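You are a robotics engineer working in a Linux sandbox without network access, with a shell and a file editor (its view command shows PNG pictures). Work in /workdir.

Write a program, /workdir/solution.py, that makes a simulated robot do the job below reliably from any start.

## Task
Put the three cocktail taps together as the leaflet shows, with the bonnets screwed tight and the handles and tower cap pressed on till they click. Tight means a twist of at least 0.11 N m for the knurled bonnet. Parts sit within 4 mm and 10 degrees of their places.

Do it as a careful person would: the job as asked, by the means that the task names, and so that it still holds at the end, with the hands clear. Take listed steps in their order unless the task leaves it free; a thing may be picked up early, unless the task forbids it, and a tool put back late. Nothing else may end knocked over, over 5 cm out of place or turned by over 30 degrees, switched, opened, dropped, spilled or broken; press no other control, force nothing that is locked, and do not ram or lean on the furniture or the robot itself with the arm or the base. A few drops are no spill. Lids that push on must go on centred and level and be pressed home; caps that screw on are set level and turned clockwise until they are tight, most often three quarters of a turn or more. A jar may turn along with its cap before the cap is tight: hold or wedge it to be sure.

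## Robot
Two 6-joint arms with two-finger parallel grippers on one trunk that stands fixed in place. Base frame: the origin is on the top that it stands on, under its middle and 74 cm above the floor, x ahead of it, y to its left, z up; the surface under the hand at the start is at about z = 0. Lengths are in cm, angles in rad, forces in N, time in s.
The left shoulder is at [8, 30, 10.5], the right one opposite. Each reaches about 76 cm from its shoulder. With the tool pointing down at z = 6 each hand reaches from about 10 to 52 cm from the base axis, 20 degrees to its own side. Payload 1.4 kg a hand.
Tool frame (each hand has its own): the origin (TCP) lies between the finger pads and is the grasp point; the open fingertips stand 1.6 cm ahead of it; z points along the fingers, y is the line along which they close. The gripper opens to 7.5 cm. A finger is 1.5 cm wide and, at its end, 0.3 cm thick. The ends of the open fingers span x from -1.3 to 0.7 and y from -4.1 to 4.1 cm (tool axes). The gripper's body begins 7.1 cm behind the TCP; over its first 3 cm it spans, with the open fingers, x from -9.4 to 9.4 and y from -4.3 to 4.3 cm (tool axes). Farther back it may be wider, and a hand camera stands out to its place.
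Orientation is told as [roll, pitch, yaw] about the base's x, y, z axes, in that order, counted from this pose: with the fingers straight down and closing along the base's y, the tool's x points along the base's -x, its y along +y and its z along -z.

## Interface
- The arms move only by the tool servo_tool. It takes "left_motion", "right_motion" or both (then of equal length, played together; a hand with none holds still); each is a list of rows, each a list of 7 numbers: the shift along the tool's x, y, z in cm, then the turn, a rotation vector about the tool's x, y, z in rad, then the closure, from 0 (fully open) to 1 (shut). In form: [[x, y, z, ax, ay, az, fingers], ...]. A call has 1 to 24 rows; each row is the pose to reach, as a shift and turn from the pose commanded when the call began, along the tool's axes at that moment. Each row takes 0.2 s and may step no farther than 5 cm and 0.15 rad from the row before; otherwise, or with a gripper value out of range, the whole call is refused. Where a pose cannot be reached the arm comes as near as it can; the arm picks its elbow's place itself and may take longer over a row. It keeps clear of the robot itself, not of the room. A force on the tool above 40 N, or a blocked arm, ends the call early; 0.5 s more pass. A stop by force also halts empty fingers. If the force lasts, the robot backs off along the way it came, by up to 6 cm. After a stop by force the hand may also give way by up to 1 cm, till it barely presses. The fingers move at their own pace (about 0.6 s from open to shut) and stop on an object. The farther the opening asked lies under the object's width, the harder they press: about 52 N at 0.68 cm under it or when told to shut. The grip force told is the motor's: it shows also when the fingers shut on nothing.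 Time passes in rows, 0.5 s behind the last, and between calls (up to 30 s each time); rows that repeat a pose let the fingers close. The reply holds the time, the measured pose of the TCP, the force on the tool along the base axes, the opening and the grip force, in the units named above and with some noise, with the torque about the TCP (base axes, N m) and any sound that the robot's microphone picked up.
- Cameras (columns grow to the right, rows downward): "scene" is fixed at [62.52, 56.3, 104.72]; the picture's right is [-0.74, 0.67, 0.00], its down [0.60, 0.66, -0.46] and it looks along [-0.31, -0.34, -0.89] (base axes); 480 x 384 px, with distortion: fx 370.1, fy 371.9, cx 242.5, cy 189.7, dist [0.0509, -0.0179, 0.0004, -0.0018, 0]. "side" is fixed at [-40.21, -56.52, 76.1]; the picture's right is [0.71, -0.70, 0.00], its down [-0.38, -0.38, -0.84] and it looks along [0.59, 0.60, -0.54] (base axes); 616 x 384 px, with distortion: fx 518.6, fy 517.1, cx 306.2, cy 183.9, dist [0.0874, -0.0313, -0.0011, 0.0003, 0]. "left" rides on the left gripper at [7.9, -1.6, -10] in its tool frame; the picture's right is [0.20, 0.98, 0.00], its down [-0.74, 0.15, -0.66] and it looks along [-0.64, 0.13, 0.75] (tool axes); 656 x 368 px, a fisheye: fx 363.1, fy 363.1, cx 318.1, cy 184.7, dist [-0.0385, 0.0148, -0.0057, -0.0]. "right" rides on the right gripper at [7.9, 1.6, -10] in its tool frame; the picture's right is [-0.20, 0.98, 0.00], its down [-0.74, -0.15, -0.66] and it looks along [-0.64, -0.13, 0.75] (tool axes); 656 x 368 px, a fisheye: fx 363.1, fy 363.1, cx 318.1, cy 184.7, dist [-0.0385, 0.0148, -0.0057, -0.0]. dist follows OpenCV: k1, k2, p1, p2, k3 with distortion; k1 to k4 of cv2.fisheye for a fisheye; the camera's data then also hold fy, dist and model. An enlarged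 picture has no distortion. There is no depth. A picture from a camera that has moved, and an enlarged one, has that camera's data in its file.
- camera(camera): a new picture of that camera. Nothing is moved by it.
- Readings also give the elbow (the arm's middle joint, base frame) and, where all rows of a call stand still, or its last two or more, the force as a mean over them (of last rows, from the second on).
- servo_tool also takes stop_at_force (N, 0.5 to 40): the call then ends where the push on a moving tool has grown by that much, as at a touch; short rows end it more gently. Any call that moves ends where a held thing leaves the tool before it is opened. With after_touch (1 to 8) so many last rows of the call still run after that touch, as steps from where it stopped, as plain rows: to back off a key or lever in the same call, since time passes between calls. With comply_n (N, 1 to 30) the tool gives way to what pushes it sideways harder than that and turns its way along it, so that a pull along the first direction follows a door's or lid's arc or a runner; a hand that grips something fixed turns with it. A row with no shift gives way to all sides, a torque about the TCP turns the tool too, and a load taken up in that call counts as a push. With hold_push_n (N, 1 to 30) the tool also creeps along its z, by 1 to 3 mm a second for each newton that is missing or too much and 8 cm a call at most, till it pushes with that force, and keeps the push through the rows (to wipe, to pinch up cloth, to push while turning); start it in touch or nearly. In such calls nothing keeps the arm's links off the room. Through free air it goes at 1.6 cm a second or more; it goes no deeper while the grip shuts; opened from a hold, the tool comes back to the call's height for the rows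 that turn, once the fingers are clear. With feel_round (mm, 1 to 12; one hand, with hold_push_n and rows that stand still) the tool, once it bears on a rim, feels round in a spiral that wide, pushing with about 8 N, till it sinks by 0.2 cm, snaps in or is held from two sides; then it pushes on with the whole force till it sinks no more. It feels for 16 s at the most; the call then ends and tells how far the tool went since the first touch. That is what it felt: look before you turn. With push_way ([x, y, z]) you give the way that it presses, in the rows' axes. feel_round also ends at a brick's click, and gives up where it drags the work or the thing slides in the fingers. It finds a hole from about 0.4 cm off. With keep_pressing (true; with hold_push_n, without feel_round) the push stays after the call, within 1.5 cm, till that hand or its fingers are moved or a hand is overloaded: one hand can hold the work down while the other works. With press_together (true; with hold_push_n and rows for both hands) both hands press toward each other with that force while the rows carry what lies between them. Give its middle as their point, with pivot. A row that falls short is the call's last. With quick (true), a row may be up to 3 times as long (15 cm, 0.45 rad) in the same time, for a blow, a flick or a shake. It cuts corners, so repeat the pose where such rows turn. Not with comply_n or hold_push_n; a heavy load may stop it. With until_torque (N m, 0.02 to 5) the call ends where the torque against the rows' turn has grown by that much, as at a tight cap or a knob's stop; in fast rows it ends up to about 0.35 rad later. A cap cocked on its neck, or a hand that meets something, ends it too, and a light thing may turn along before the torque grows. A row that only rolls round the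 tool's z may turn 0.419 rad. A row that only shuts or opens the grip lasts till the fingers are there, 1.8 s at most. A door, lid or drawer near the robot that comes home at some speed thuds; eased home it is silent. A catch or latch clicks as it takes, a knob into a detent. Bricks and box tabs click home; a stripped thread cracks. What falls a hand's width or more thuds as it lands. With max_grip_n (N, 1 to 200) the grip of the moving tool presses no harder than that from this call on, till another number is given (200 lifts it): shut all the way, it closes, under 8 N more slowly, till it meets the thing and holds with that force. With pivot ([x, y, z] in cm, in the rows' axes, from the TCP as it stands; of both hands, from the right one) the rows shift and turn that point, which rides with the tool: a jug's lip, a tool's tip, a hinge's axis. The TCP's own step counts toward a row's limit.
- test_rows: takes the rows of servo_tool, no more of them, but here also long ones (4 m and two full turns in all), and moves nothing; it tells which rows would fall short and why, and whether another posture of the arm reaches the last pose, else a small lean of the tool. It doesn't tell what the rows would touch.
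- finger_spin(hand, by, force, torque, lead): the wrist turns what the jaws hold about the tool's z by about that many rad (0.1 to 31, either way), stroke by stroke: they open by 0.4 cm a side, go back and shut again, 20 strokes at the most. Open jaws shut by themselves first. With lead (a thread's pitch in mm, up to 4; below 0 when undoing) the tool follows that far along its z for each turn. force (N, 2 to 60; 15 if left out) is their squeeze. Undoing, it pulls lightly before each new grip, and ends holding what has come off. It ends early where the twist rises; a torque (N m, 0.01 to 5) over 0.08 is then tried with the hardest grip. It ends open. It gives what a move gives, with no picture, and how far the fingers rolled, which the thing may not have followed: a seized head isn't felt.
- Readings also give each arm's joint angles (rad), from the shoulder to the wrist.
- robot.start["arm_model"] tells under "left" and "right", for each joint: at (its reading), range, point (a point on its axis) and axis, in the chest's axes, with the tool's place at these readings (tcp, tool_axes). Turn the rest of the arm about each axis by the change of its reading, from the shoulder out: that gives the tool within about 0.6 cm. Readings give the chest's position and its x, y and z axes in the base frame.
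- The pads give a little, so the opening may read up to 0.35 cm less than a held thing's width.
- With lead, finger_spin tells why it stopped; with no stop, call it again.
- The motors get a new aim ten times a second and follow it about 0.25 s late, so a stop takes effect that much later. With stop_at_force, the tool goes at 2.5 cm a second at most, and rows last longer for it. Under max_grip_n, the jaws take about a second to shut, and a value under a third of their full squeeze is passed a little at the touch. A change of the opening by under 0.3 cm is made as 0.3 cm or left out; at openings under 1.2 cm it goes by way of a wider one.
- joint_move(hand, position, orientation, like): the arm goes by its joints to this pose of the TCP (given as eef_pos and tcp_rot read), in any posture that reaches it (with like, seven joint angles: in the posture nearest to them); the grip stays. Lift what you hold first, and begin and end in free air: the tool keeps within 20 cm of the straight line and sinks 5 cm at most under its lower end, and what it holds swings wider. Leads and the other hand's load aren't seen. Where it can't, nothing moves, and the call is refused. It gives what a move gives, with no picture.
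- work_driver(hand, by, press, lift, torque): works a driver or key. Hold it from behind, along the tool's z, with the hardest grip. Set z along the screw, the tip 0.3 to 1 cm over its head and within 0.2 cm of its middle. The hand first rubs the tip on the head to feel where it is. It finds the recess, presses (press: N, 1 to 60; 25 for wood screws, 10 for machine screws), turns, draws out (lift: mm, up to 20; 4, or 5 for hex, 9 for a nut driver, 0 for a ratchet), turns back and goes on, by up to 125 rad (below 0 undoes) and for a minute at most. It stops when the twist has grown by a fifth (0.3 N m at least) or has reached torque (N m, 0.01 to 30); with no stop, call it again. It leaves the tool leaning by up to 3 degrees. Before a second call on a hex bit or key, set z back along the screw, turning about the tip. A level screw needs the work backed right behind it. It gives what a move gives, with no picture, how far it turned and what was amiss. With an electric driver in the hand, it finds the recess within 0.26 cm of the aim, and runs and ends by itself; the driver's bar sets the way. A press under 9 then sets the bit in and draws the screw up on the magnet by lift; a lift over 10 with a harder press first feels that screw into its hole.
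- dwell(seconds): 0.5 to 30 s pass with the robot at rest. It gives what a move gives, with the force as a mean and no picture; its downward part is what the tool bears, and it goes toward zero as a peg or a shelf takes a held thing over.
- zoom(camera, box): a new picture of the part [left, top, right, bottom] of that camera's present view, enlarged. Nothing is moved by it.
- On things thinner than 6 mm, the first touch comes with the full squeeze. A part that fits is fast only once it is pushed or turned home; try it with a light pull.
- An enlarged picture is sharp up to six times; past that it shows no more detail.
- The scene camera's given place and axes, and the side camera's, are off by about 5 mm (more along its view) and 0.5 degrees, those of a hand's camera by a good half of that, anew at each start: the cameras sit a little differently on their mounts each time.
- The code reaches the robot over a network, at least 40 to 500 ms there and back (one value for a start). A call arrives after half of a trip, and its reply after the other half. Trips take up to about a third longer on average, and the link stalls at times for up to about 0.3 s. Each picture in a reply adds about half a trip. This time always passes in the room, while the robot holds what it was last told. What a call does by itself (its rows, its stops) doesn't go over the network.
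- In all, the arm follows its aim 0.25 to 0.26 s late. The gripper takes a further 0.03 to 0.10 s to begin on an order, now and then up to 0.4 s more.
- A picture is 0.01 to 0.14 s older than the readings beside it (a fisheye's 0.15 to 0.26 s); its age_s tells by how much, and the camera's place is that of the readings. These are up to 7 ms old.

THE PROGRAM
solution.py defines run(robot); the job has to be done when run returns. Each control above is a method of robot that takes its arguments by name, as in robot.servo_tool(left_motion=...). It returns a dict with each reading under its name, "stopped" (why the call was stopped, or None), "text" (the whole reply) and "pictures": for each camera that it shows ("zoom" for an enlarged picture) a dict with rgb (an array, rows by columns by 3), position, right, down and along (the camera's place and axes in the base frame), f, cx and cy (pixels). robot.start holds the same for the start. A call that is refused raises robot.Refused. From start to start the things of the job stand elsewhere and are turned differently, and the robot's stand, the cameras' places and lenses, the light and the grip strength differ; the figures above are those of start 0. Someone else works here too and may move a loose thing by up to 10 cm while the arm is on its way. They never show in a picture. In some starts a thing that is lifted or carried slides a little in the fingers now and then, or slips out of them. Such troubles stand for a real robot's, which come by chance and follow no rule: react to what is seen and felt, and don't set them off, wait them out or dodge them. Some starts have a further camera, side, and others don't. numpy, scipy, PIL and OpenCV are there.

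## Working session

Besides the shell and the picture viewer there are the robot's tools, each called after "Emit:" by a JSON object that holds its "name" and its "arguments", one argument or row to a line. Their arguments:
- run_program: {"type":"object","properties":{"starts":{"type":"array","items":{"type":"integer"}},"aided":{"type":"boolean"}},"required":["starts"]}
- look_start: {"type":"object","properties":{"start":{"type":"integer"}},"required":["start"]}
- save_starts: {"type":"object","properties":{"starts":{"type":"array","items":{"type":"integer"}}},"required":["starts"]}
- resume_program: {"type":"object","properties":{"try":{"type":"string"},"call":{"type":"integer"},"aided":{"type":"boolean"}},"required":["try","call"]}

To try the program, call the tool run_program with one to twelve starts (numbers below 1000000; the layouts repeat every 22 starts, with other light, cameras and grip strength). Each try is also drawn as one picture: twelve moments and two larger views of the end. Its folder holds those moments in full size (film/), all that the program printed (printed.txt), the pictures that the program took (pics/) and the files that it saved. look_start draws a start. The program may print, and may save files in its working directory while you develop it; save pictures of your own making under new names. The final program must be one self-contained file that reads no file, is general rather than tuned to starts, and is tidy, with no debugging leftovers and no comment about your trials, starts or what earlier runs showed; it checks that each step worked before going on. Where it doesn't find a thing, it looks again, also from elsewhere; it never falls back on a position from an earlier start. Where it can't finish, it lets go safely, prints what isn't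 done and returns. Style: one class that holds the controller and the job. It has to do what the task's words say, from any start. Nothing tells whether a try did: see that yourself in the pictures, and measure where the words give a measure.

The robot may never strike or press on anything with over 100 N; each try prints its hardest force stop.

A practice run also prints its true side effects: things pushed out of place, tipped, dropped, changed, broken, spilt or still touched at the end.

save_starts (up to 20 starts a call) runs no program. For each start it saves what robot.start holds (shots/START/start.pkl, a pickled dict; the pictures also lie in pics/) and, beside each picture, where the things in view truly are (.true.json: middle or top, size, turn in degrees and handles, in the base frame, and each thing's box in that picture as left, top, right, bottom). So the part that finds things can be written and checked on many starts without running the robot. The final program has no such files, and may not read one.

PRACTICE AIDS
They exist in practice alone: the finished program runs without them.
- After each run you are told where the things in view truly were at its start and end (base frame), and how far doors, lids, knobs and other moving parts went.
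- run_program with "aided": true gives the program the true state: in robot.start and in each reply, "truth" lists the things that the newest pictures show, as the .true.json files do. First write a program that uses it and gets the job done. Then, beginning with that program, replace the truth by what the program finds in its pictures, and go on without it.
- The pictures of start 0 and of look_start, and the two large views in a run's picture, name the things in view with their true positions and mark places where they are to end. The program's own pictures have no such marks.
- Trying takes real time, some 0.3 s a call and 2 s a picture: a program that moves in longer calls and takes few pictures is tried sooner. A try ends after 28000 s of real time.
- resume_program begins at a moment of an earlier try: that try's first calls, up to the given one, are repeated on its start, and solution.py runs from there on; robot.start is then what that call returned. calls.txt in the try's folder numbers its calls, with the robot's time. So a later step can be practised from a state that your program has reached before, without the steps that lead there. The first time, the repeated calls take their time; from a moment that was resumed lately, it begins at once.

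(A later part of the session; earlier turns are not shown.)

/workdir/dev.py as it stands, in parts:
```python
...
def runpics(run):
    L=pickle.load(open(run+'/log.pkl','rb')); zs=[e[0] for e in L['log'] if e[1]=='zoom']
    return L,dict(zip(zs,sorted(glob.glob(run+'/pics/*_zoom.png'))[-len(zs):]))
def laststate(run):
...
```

View /workdir/view/a.png

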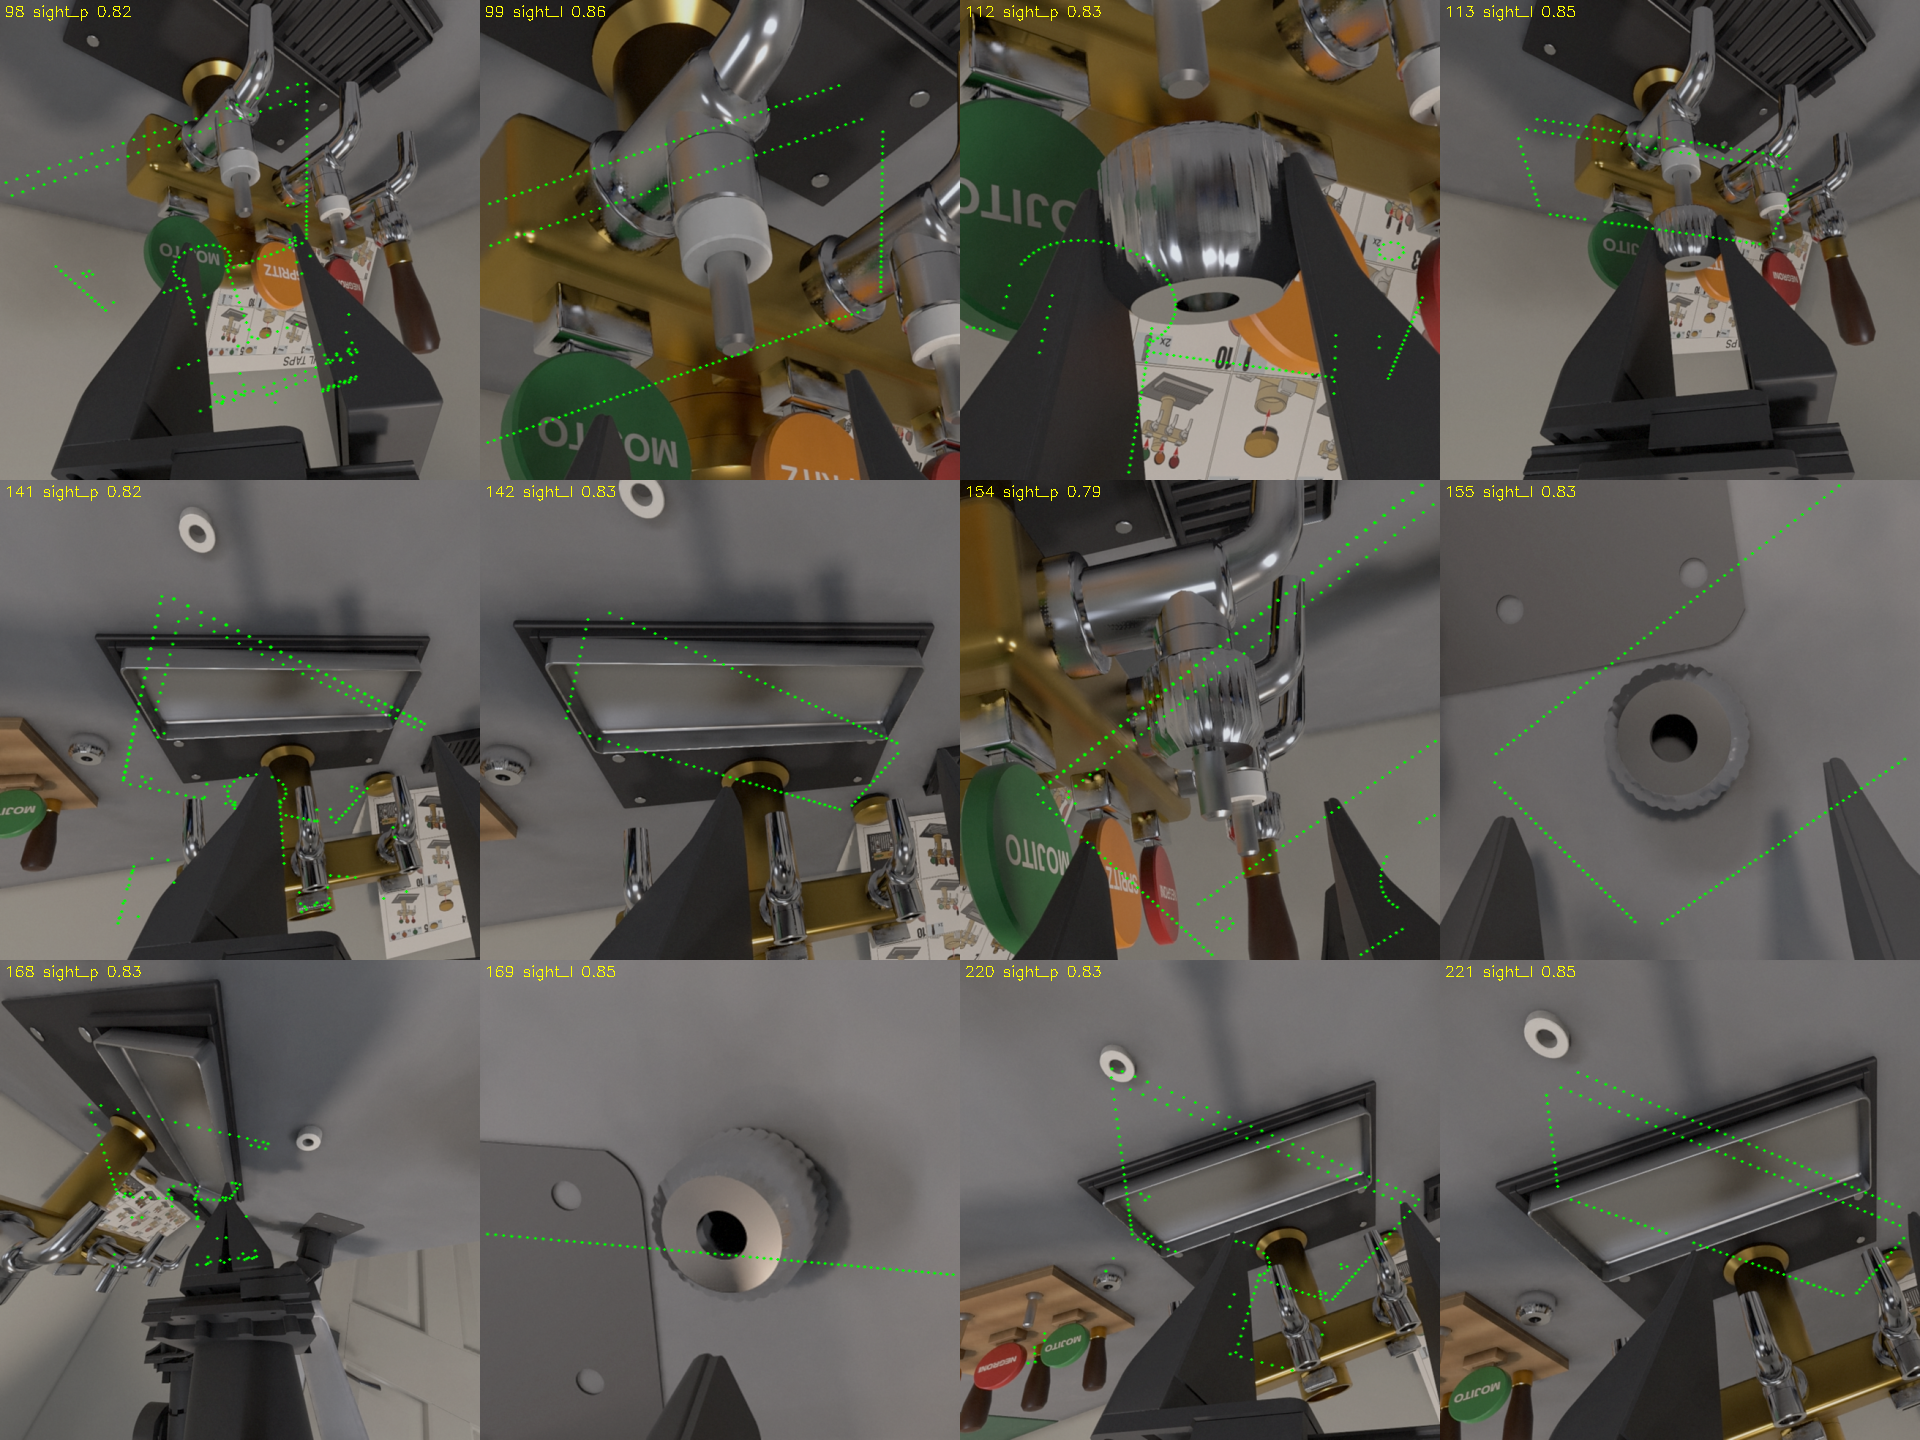

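```bash
cd /workdir; ls runs/036_start47/pics | head -5; ls runs/036_start47/pics | tail -3; sed -i "s#sorted(glob.glob(run+'/pics/\*_zoom.png'))#sorted(glob.glob(run+'/pics/*_zoom.png'),key=lambda f:int(f.split('/')[-1].split('_')[0]))#" show.py dev.py; python3 show.py r036_start47 c4 w480 98 99 112 113 141 142 154 155 168 169 220 221
```

```text
000_left.json
000_left.png
000_right.json
000_right.png
000_scene.json
994_zoom.png
996_zoom.json
996_zoom.png
```

View /workdir/view/a.png

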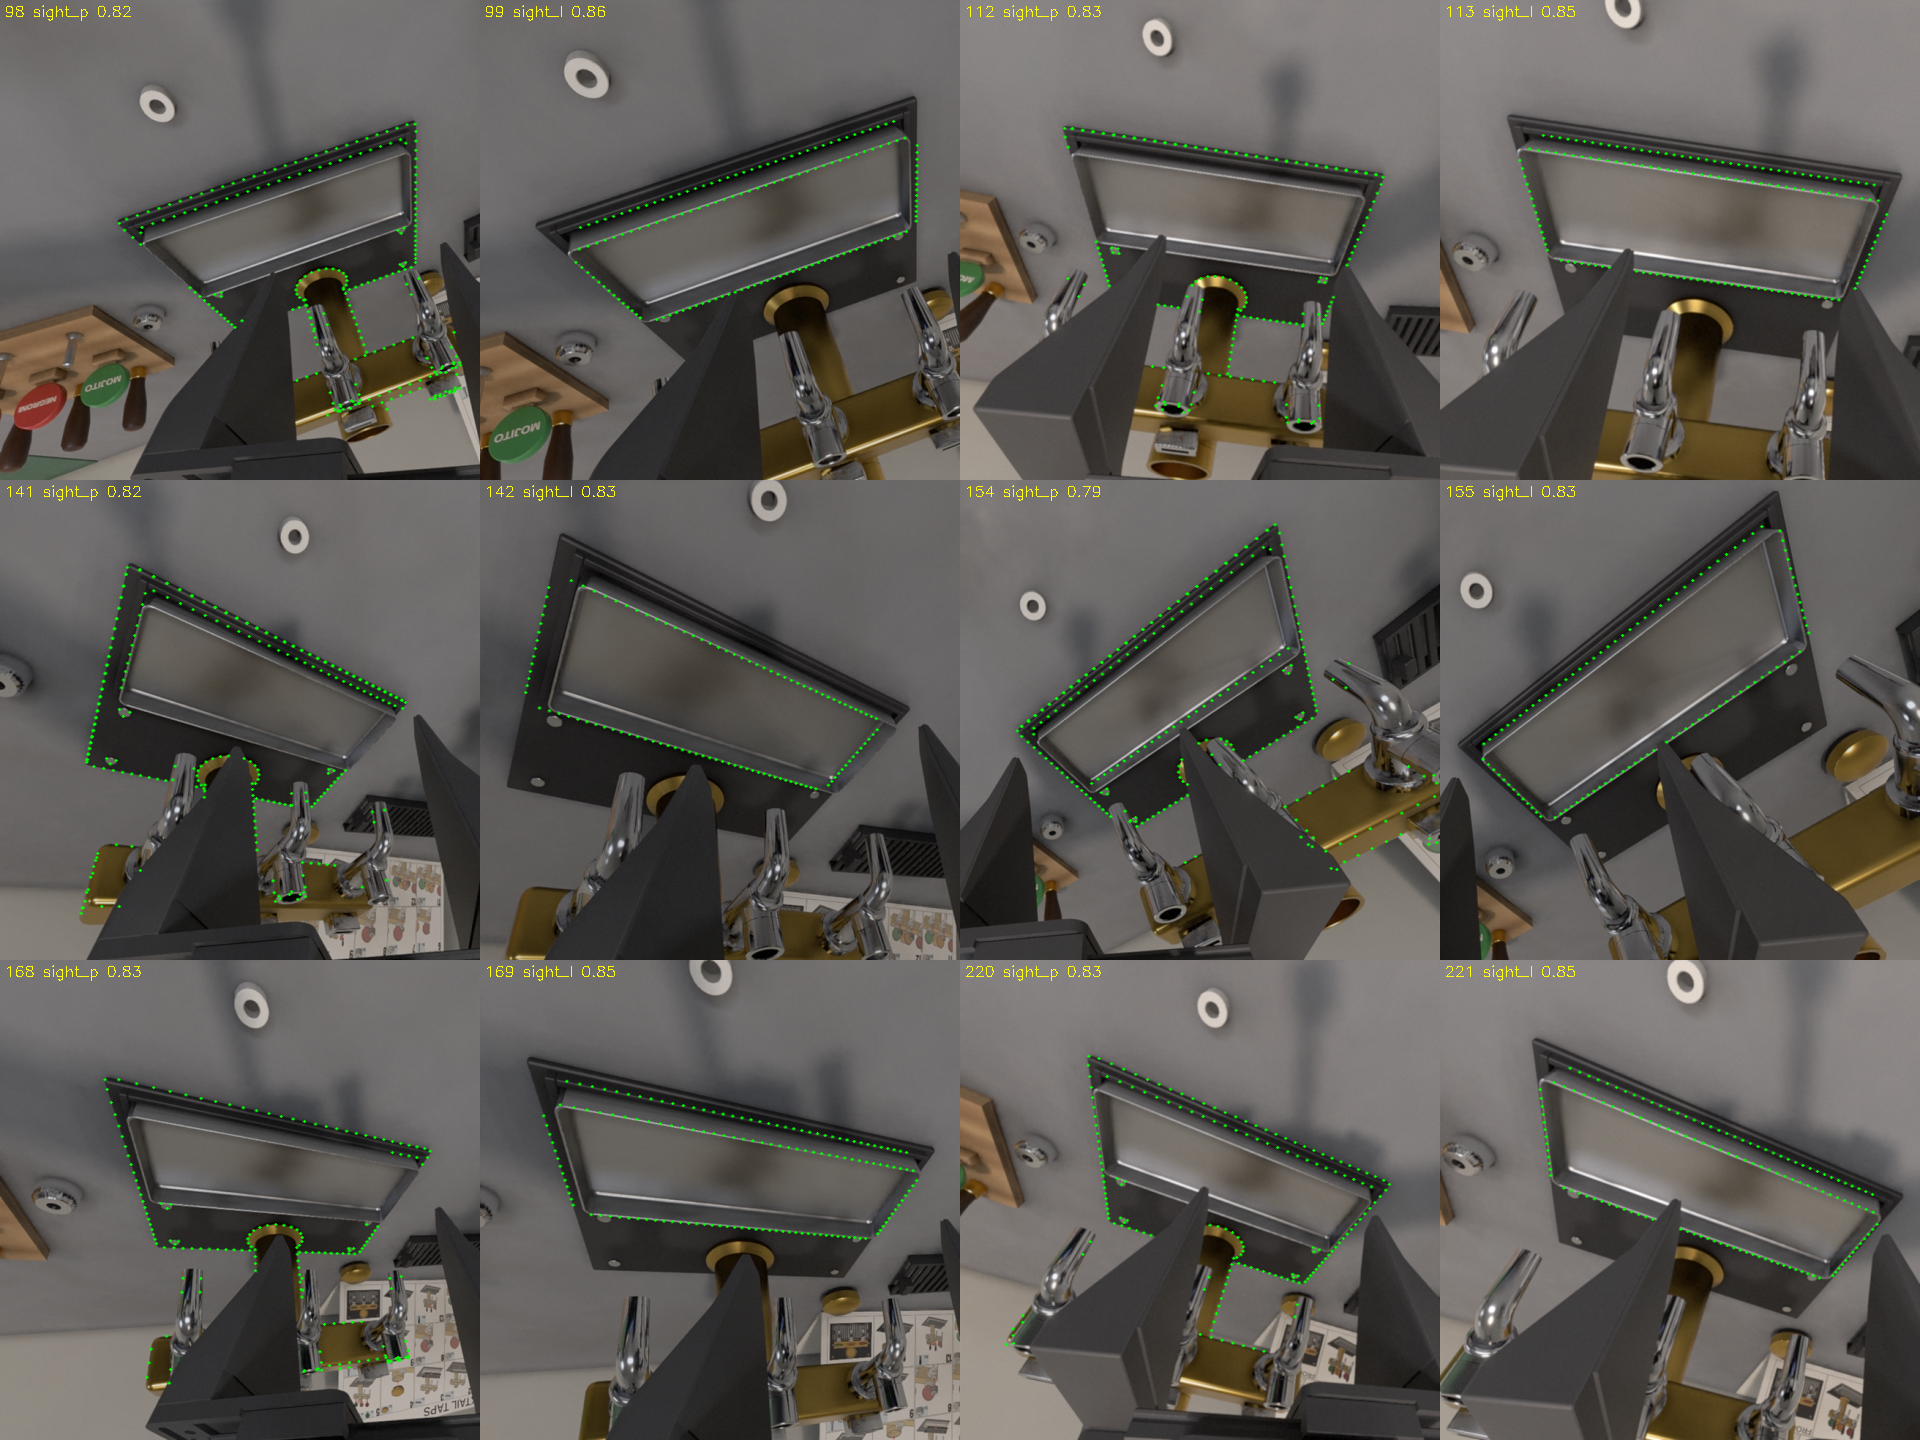

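```bash
cd /workdir && wc -l src/* && cat x6.py && cat build.py && cat ed.py
```

```text
   254 src/a_geom.py
   301 src/b_vision.py
   229 src/c_shapes.py
   252 src/d_motion.py
   132 src/e_look.py
   170 src/e_more.py
   434 src/f_work.py
   152 src/g_job.py
  1924 total
def experiment(d):
    if not STATE: assert d.persist(d.get_ready,3); d.checkpoint('ready')
    def go(n):
        for step in STEPS:
            step=[(k,g) for k,g in step if any(k==k2 and norm((g-g2)[:3,3])<1 for k2,g2 in d.todo)]
            for kind,goal in (d.best_order(step) if len(step)>1 else step):
                d.say('STEP',kind,goal[:3,3]); d.mount(kind,goal); d.checkpoint('done '+kind)
    d.persist(go,1); d.persist(d.stand_back,4); print('LEFT',[k for k,g in d.todo])
import sys,re,json,glob
par=json.load(open('/workdir/params.json'))
src=''.join(open(f).read() for f in sorted(glob.glob('/workdir/src/*.py')))
src=re.sub(r'\$(\w+)',lambda m:repr(round(float(par[m.group(1)]),2)),src)
for f in sys.argv[1:]: src+='\n'+open('/workdir/'+f).read()
open('/workdir/solution.py','w').write(src); compile(src,'solution.py','exec'); print(src.count('\n'),'lines')
def sub(f,*pairs):
    f='/workdir/'+f; s=open(f).read()
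    for a,b in pairs:
        assert s.count(a)==1,(a,s.count(a)); s=s.replace(a,b)
    open(f,'w').write(s)
def swap(f,start,end,new):
    f='/workdir/'+f; s=open(f).read(); assert s.count(start)==1,(start,s.count(start)); i=s.index(start); j=s.index(end,i+len(start)) if end else len(s)
    open(f,'w').write(s[:i]+new+s[j:])
```

```bash
cd /workdir && cat src/a_geom.py
```

```text
"""Assembles three cocktail taps on their tower, in the order of the leaflet.

Lengths are in cm, angles in rad unless a name says otherwise. Poses are 4 x 4 matrices.
The world frame stands on the table under the tower's column: x to the tower's back,
y to its left, z up. Things are found by fitting the edges of their shapes to pictures.
"""
from itertools import permutations, product
from types import SimpleNamespace as Record

import cv2
import numpy as np
from numpy.linalg import inv, norm
from scipy.optimize import least_squares
from scipy.sparse import csr_matrix
from scipy.sparse.csgraph import dijkstra
from scipy.spatial import ConvexHull, KDTree
from scipy.spatial.distance import cdist
from scipy.spatial.transform import Rotation

X, Y, Z = np.eye(3)
DEG = np.pi / 180


def altered(record, **changes):
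    return Record(**{**vars(record), **changes})


# ---------------------------------------------------------------- poses

def shift(x=0.0, y=0.0, z=0.0):
    M = np.eye(4)
    M[:3, 3] = x, y, z
    return M


def turn(axis, angle):
    """Turn about coordinate axis 0, 1 or 2; the angle may be an array."""
    angle = np.asarray(angle, float)
    M = np.broadcast_to(np.eye(4), angle.shape + (4, 4)).copy()
    i, j = (axis + 1) % 3, (axis + 2) % 3
    M[..., i, i] = M[..., j, j] = np.cos(angle)
    M[..., j, i] = np.sin(angle)
    M[..., i, j] = -np.sin(angle)
    return M


def twist(v):
    """Pose of a shift and a rotation vector."""
    M = shift(*v[:3])
    M[:3, :3] = cv2.Rodrigues(np.array(v[3:], float))[0]
    return M


def untwist(M):
    return np.concatenate([M[..., :3, 3], Rotation.from_matrix(M[..., :3, :3]).as_rotvec()], -1)


def apply(M, points):
    return np.asarray(points, float) @ M[:3, :3].T + M[:3, 3]


def heading(M):
    return np.arctan2(M[1, 0], M[0, 0]) if abs(M[2, 2]) > 0.7 else np.arctan2(M[1, 2], M[0, 2])


def levelled(M, z):
    """The upright pose at height z that is nearest to M."""
    return shift(M[0, 3], M[1, 3], z) @ turn(2, heading(M))


def pointing(tilt, yaw):
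    """Tool axes that point down and lean forward by tilt, facing yaw (both in degrees)."""
    return turn(2, np.multiply(yaw, DEG)) @ turn(1, np.pi - np.multiply(tilt, DEG))


def aimed(a, b):
    """A pose at point a whose z points at b."""
    d = np.subtract(b, a)
    return shift(*a) @ turn(2, np.arctan2(d[1], d[0])) @ turn(1, np.arccos(d[2] / norm(d)))


def line(A, B, step=0.5, angle=0.04):
    """Poses on the straight way from A to B, both included."""
    v = untwist(inv(A) @ B)
    n = max(1, int(np.ceil(max(norm(v[:3]) / step, norm(v[3:]) / angle))))
    return np.array([A @ twist(v * k / n) for k in range(n + 1)])


# ---------------------------------------------------------------- arm

SIDE = {"left": 1, "right": -1}
SHOULDER, UPPER_ARM, FOREARM, WRIST, TOOL = (2.0, 0.0, 10.5), 26.40, 25.22, 7.39, (4.35, 0.0, 16.67)
LIMITS = np.array([[-2.0, -1.535, 0.1, -1.29, -1.53, -2.055], [2.0, 2.05, 2.81, 1.775, 1.53, 2.055]])
LEVERS = np.array([45.0, 45.0, 35.0, 25.0, 20.0, 14.0])     # how far each joint's turn moves the hand
STIFFNESS = np.array([200.0, 200.0, 200.0, 10.0, 10.0, 10.0])     # N m per rad that a joint lags
# An arm's flaws: shift and turn of its foot, offsets of joints two to six, sag of joints two to five per N m.
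USUAL_FLAWS = np.r_[[0.0] * 11, 0.06 * DEG, 0.12 * DEG, 0.4 * DEG, 0.5 * DEG]
FLAW_SPREAD = np.r_[1.5, 1.5, 0.8, 0.015, 0.015, 0.05, [0.04] * 5, 0.05 * DEG, 0.08 * DEG, 0.2 * DEG, 0.3 * DEG]


def chain(q):
    """Frames of the six joints and the tool, in the arm's own frame, for joint angles q."""
    q = np.asarray(q)
    links = (np.eye(4), shift(*SHOULDER), shift(z=UPPER_ARM), shift(z=FOREARM), shift(z=WRIST), np.eye(4))
    frames = [np.eye(4)]
    for i, (link, axis) in enumerate(zip(links, (2, 1, 1, 1, 0, 2))):
        frames.append(frames[-1] @ link @ turn(axis, q[..., i]))
    return frames[1:] + [frames[-1] @ shift(*TOOL)]


def solve_joints(M):
    """Joint angles for tool poses in the arm's own frame; NaN where they are too far."""
    R = M[..., :3, :3]
    wrist = M[..., :3, 3] - R @ TOOL
    swing = np.arctan2(wrist[..., 1], wrist[..., 0])
    R = turn(2, -swing)[..., :3, :3] @ R
    pitch = np.arctan2(-R[..., 0, 2], -R[..., 2, 2]) + np.pi
    r = np.hypot(wrist[..., 0], wrist[..., 1]) - SHOULDER[0] - WRIST * np.sin(pitch)
    z = wrist[..., 2] - SHOULDER[2] - WRIST * np.cos(pitch)
    c = (r * r + z * z - UPPER_ARM ** 2 - FOREARM ** 2) / (2 * UPPER_ARM * FOREARM)
    elbow = np.arccos(np.where(np.abs(c) <= 1, c, np.nan))
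    lift = np.arctan2(r, z) - np.arctan2(FOREARM * np.sin(elbow), UPPER_ARM + FOREARM * np.cos(elbow))
    return np.stack([swing, lift, elbow, pitch - lift - elbow, -np.arcsin(np.clip(R[..., 1, 2], -1, 1)),
                     np.arctan2(R[..., 1, 0], R[..., 1, 1])], -1)


def spaced(path, step):
    """Postures along a path of postures, at most a step apart."""
    return np.vstack([np.linspace(a, b, 1 + int(norm((b - a) * LEVERS) / step), endpoint=False)
                      for a, b in zip(path, path[1:])] + [path[-1]])


def cheapest_way(q, toll, free):
    """The cheapest free way from the first of some postures to the second, from neighbour to neighbour."""
    lengths, others = KDTree(q * LEVERS).query(q * LEVERS, min(len(q), 24))
    costs = (lengths ** 1.2 * (toll[:, None] + toll[others])).ravel()
    graph = csr_matrix((costs, others.ravel(), np.arange(len(q) + 1) * others.shape[1]), (len(q),) * 2)
    graph, tried = graph.maximum(graph.T), set()
    while len(tried) < len(q):
        total, onward = dijkstra(graph, indices=1, return_predecessors=True)
        if total[0] > 1e9:
            break
        way = [0]
        while way[-1] != 1:
            way.append(onward[way[-1]])
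        new = set(zip(way, way[1:])) - tried
        tried |= new
        stuck = [(i, j) for i, j in new if not free(q[[i, j]])]
        if not stuck:
            return q[way]
        for i, j in stuck:
            graph[i, j] = graph[j, i] = 2e9
    return None


def near_any(q, postures):
    """Which of the postures q lie close to any of some others."""
    return (norm((q[..., None, :] - np.reshape(postures, (-1, 6))) * LEVERS, axis=-1) < 3).any(-1)


def gravity_torques(q):
    """What the links' weight asks of joints two to five (N m)."""
    F = chain(q)
    at = [f[..., :3, 3] for f in F]
    masses = ((1, (at[1] + at[2]) / 2, 1.3), (2, (at[2] + at[3]) / 2, 1.0), (3, at[4], 0.4),
              (4, (F[6] @ [-3.5, 0, -12, 1])[..., :3], 1.05))
    return np.stack([sum((F[i][..., :3, axis] * np.cross(c - at[i], -0.098 * m * Z)).sum(-1)
                         for j, c, m in masses if j >= i)
                     for i, axis in ((1, 1), (2, 1), (3, 1), (4, 0))], -1)


def read_pose(reply, hand):
    """The tool's pose as read, in the arm's own frame."""
    M = shift(*(np.array(reply[hand + "_eef_pos"]) - [6, 30 * SIDE[hand], 0]))
    M[:3, :3] = Rotation.from_euler("xyz", reply[hand + "_tcp_rot"]).as_matrix() @ np.diag([-1.0, 1.0, -1.0])
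    return M


def hand_balls(hand, width):
    """Balls (x, y, z, radius) in the tool frame that make up the gripper."""
    finger = [(x, y, z, r) for xs, y, z, r in (
        ((0.3, -0.45), 0.15, 1.4, 0.2), ((0.2, -0.5, -1.2), 0.22, 0.6, 0.3), ((0.1, -1, -2.1), 0.35, -0.7, 0.42),
        ((-0.1, -1.7, -3.3), 0.75, -2.2, 0.7), ((-0.4, -2.3, -4.4), 1.25, -3.8, 1.0),
        ((-0.6, -3.2, -6, -8.5), 1.4, -5.5, 1.2)) for x in xs]
    s = -SIDE[hand]
    return np.array([(x, k * (y + width / 2), z, r) for k in (1, -1) for x, y, z, r in finger]
                    + [(x, y, -7.4, 1.65) for x in (-8.4, -6.5, -4.5, -2.6, -0.7) for y in (-2.9, 0, 2.9)]
                    + [(-4.35, 0, z, 3.1) for z in (-10.5, -13, -15.5, -18)]
                    + [(x, s * x / 5, -12, 0.9) for x in (-0.5, 1.5, 3.5, 5.5)] + [(8.35, s * 1.6, -10.9, 1.7)])


FINGER_BALLS = 36
LINK_BALLS = {1: [(0, 0, z, 4.0) for z in (18, 22, 26)],
              2: [(-2, 0, z, 4.5) for z in (4, 9, 14, 19)],
              3: [(0, 0, 0, 3.6), (-4.5, 0, 2.5, 3.0), (-6.0, 0, WRIST, 3.4)]}
# The robot itself keeps these balls about its hand off these capsules (end, end, radius) about its stand.
GUARD = np.vstack([np.linspace((*a, r), (*b, r), 4) * [1, k, 1, 1] for k in (1, -1) for a, b, r in (
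    ((0.1, 3.8, 1.2), (0.2, 6.0, -6.2), 1.05), ((-1.4, 3.4, -1.2), (-7.7, 5.3, -6.6), 1.85))]
    + [(9.0, y, z, 1.2) for y in (-1.9, 1.9) for z in (-8.4, -11.2)])
STAND = [((6.3, 22.3, 3.3), (6.3, 37.4, 3.3), 3.5), ((6, 30, 9), (6, 30, 10.3), 5.9), ((0, 0, 0), (0, 0, 1.3), 5.6),
         ((1.1, 0, 7), (-25, 0, 66), 2.0)]


def leeway(hand, q):
    """How much nearer to its stand the robot lets a hand come from each posture."""
    tool = shift(6, 30 * SIDE[hand]) @ chain(q)[6]
    middles = GUARD[:, :3] @ np.swapaxes(tool[:, :3, :3], 1, 2) + tool[:, None, :3, 3]
    middles[..., 1] = np.abs(middles[..., 1])
    gaps = []
    for a, b, radius in STAND:
        along, off = np.subtract(b, a), middles - a
        gaps.append(norm(off - np.clip(off @ along / (along @ along), 0, 1)[..., None] * along, axis=2) - radius)
    return (np.min(gaps, 0) - GUARD[:, 3]).min(1)


# ---------------------------------------------------------------- convex solids, as rows (normal, offset)

def block(lo, hi):
    return np.c_[np.vstack([np.eye(3), -np.eye(3)]), np.r_[hi, -np.array(lo)]]


def cone(r0, z0, r1, z1, n=12):
    t = np.arange(n) * 2 * np.pi / n
    slope = (r1 - r0) / (z1 - z0)
    sides = np.c_[np.cos(t), np.sin(t), np.tile([-slope, r0 * np.cos(np.pi / n) - slope * z0], (n, 1))]
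    return np.vstack([sides / np.hypot(1, slope), [0, 0, 1, z1], [0, 0, -1, -z0]])


def moved(M, solids):
    return [np.c_[S[:, :3] @ M[:3, :3].T, S[:, 3] + S[:, :3] @ M[:3, :3].T @ M[:3, 3]] for S in solids]


def rod(a, b, r, n=10):
    return moved(aimed(a, b), [cone(r, 0, r, norm(np.subtract(b, a)), n)])[0]


def distance(points, solids):
    """How far each point is from the nearest solid, or a little less."""
    S = np.vstack(solids)
    first = np.cumsum([0] + [len(s) for s in solids[:-1]])
    return np.maximum.reduceat(points @ S[:, :3].T - S[:, 3], first, 1).min(1)


def hidden(points, eye, solids, slack=0.04):
    """Which points lie behind a solid, seen from eye."""
    if not solids:
        return np.zeros(len(points), bool)
    S = np.vstack(solids)
    first = np.cumsum([0] + [len(s) for s in solids[:-1]])
    along = (eye - points) @ S[:, :3].T
    t = (S[:, 3] - slack - points @ S[:, :3].T) / np.where(np.abs(along) < 1e-9, 1e-9, along)
    enter = np.maximum.reduceat(np.where(along < -1e-9, t, 0), first, 1)
    leave = np.minimum.reduceat(np.where(along >= -1e-9, t, 1), first, 1)
    return (np.maximum(enter, 0) < np.minimum(leave, 1)).any(1)
```

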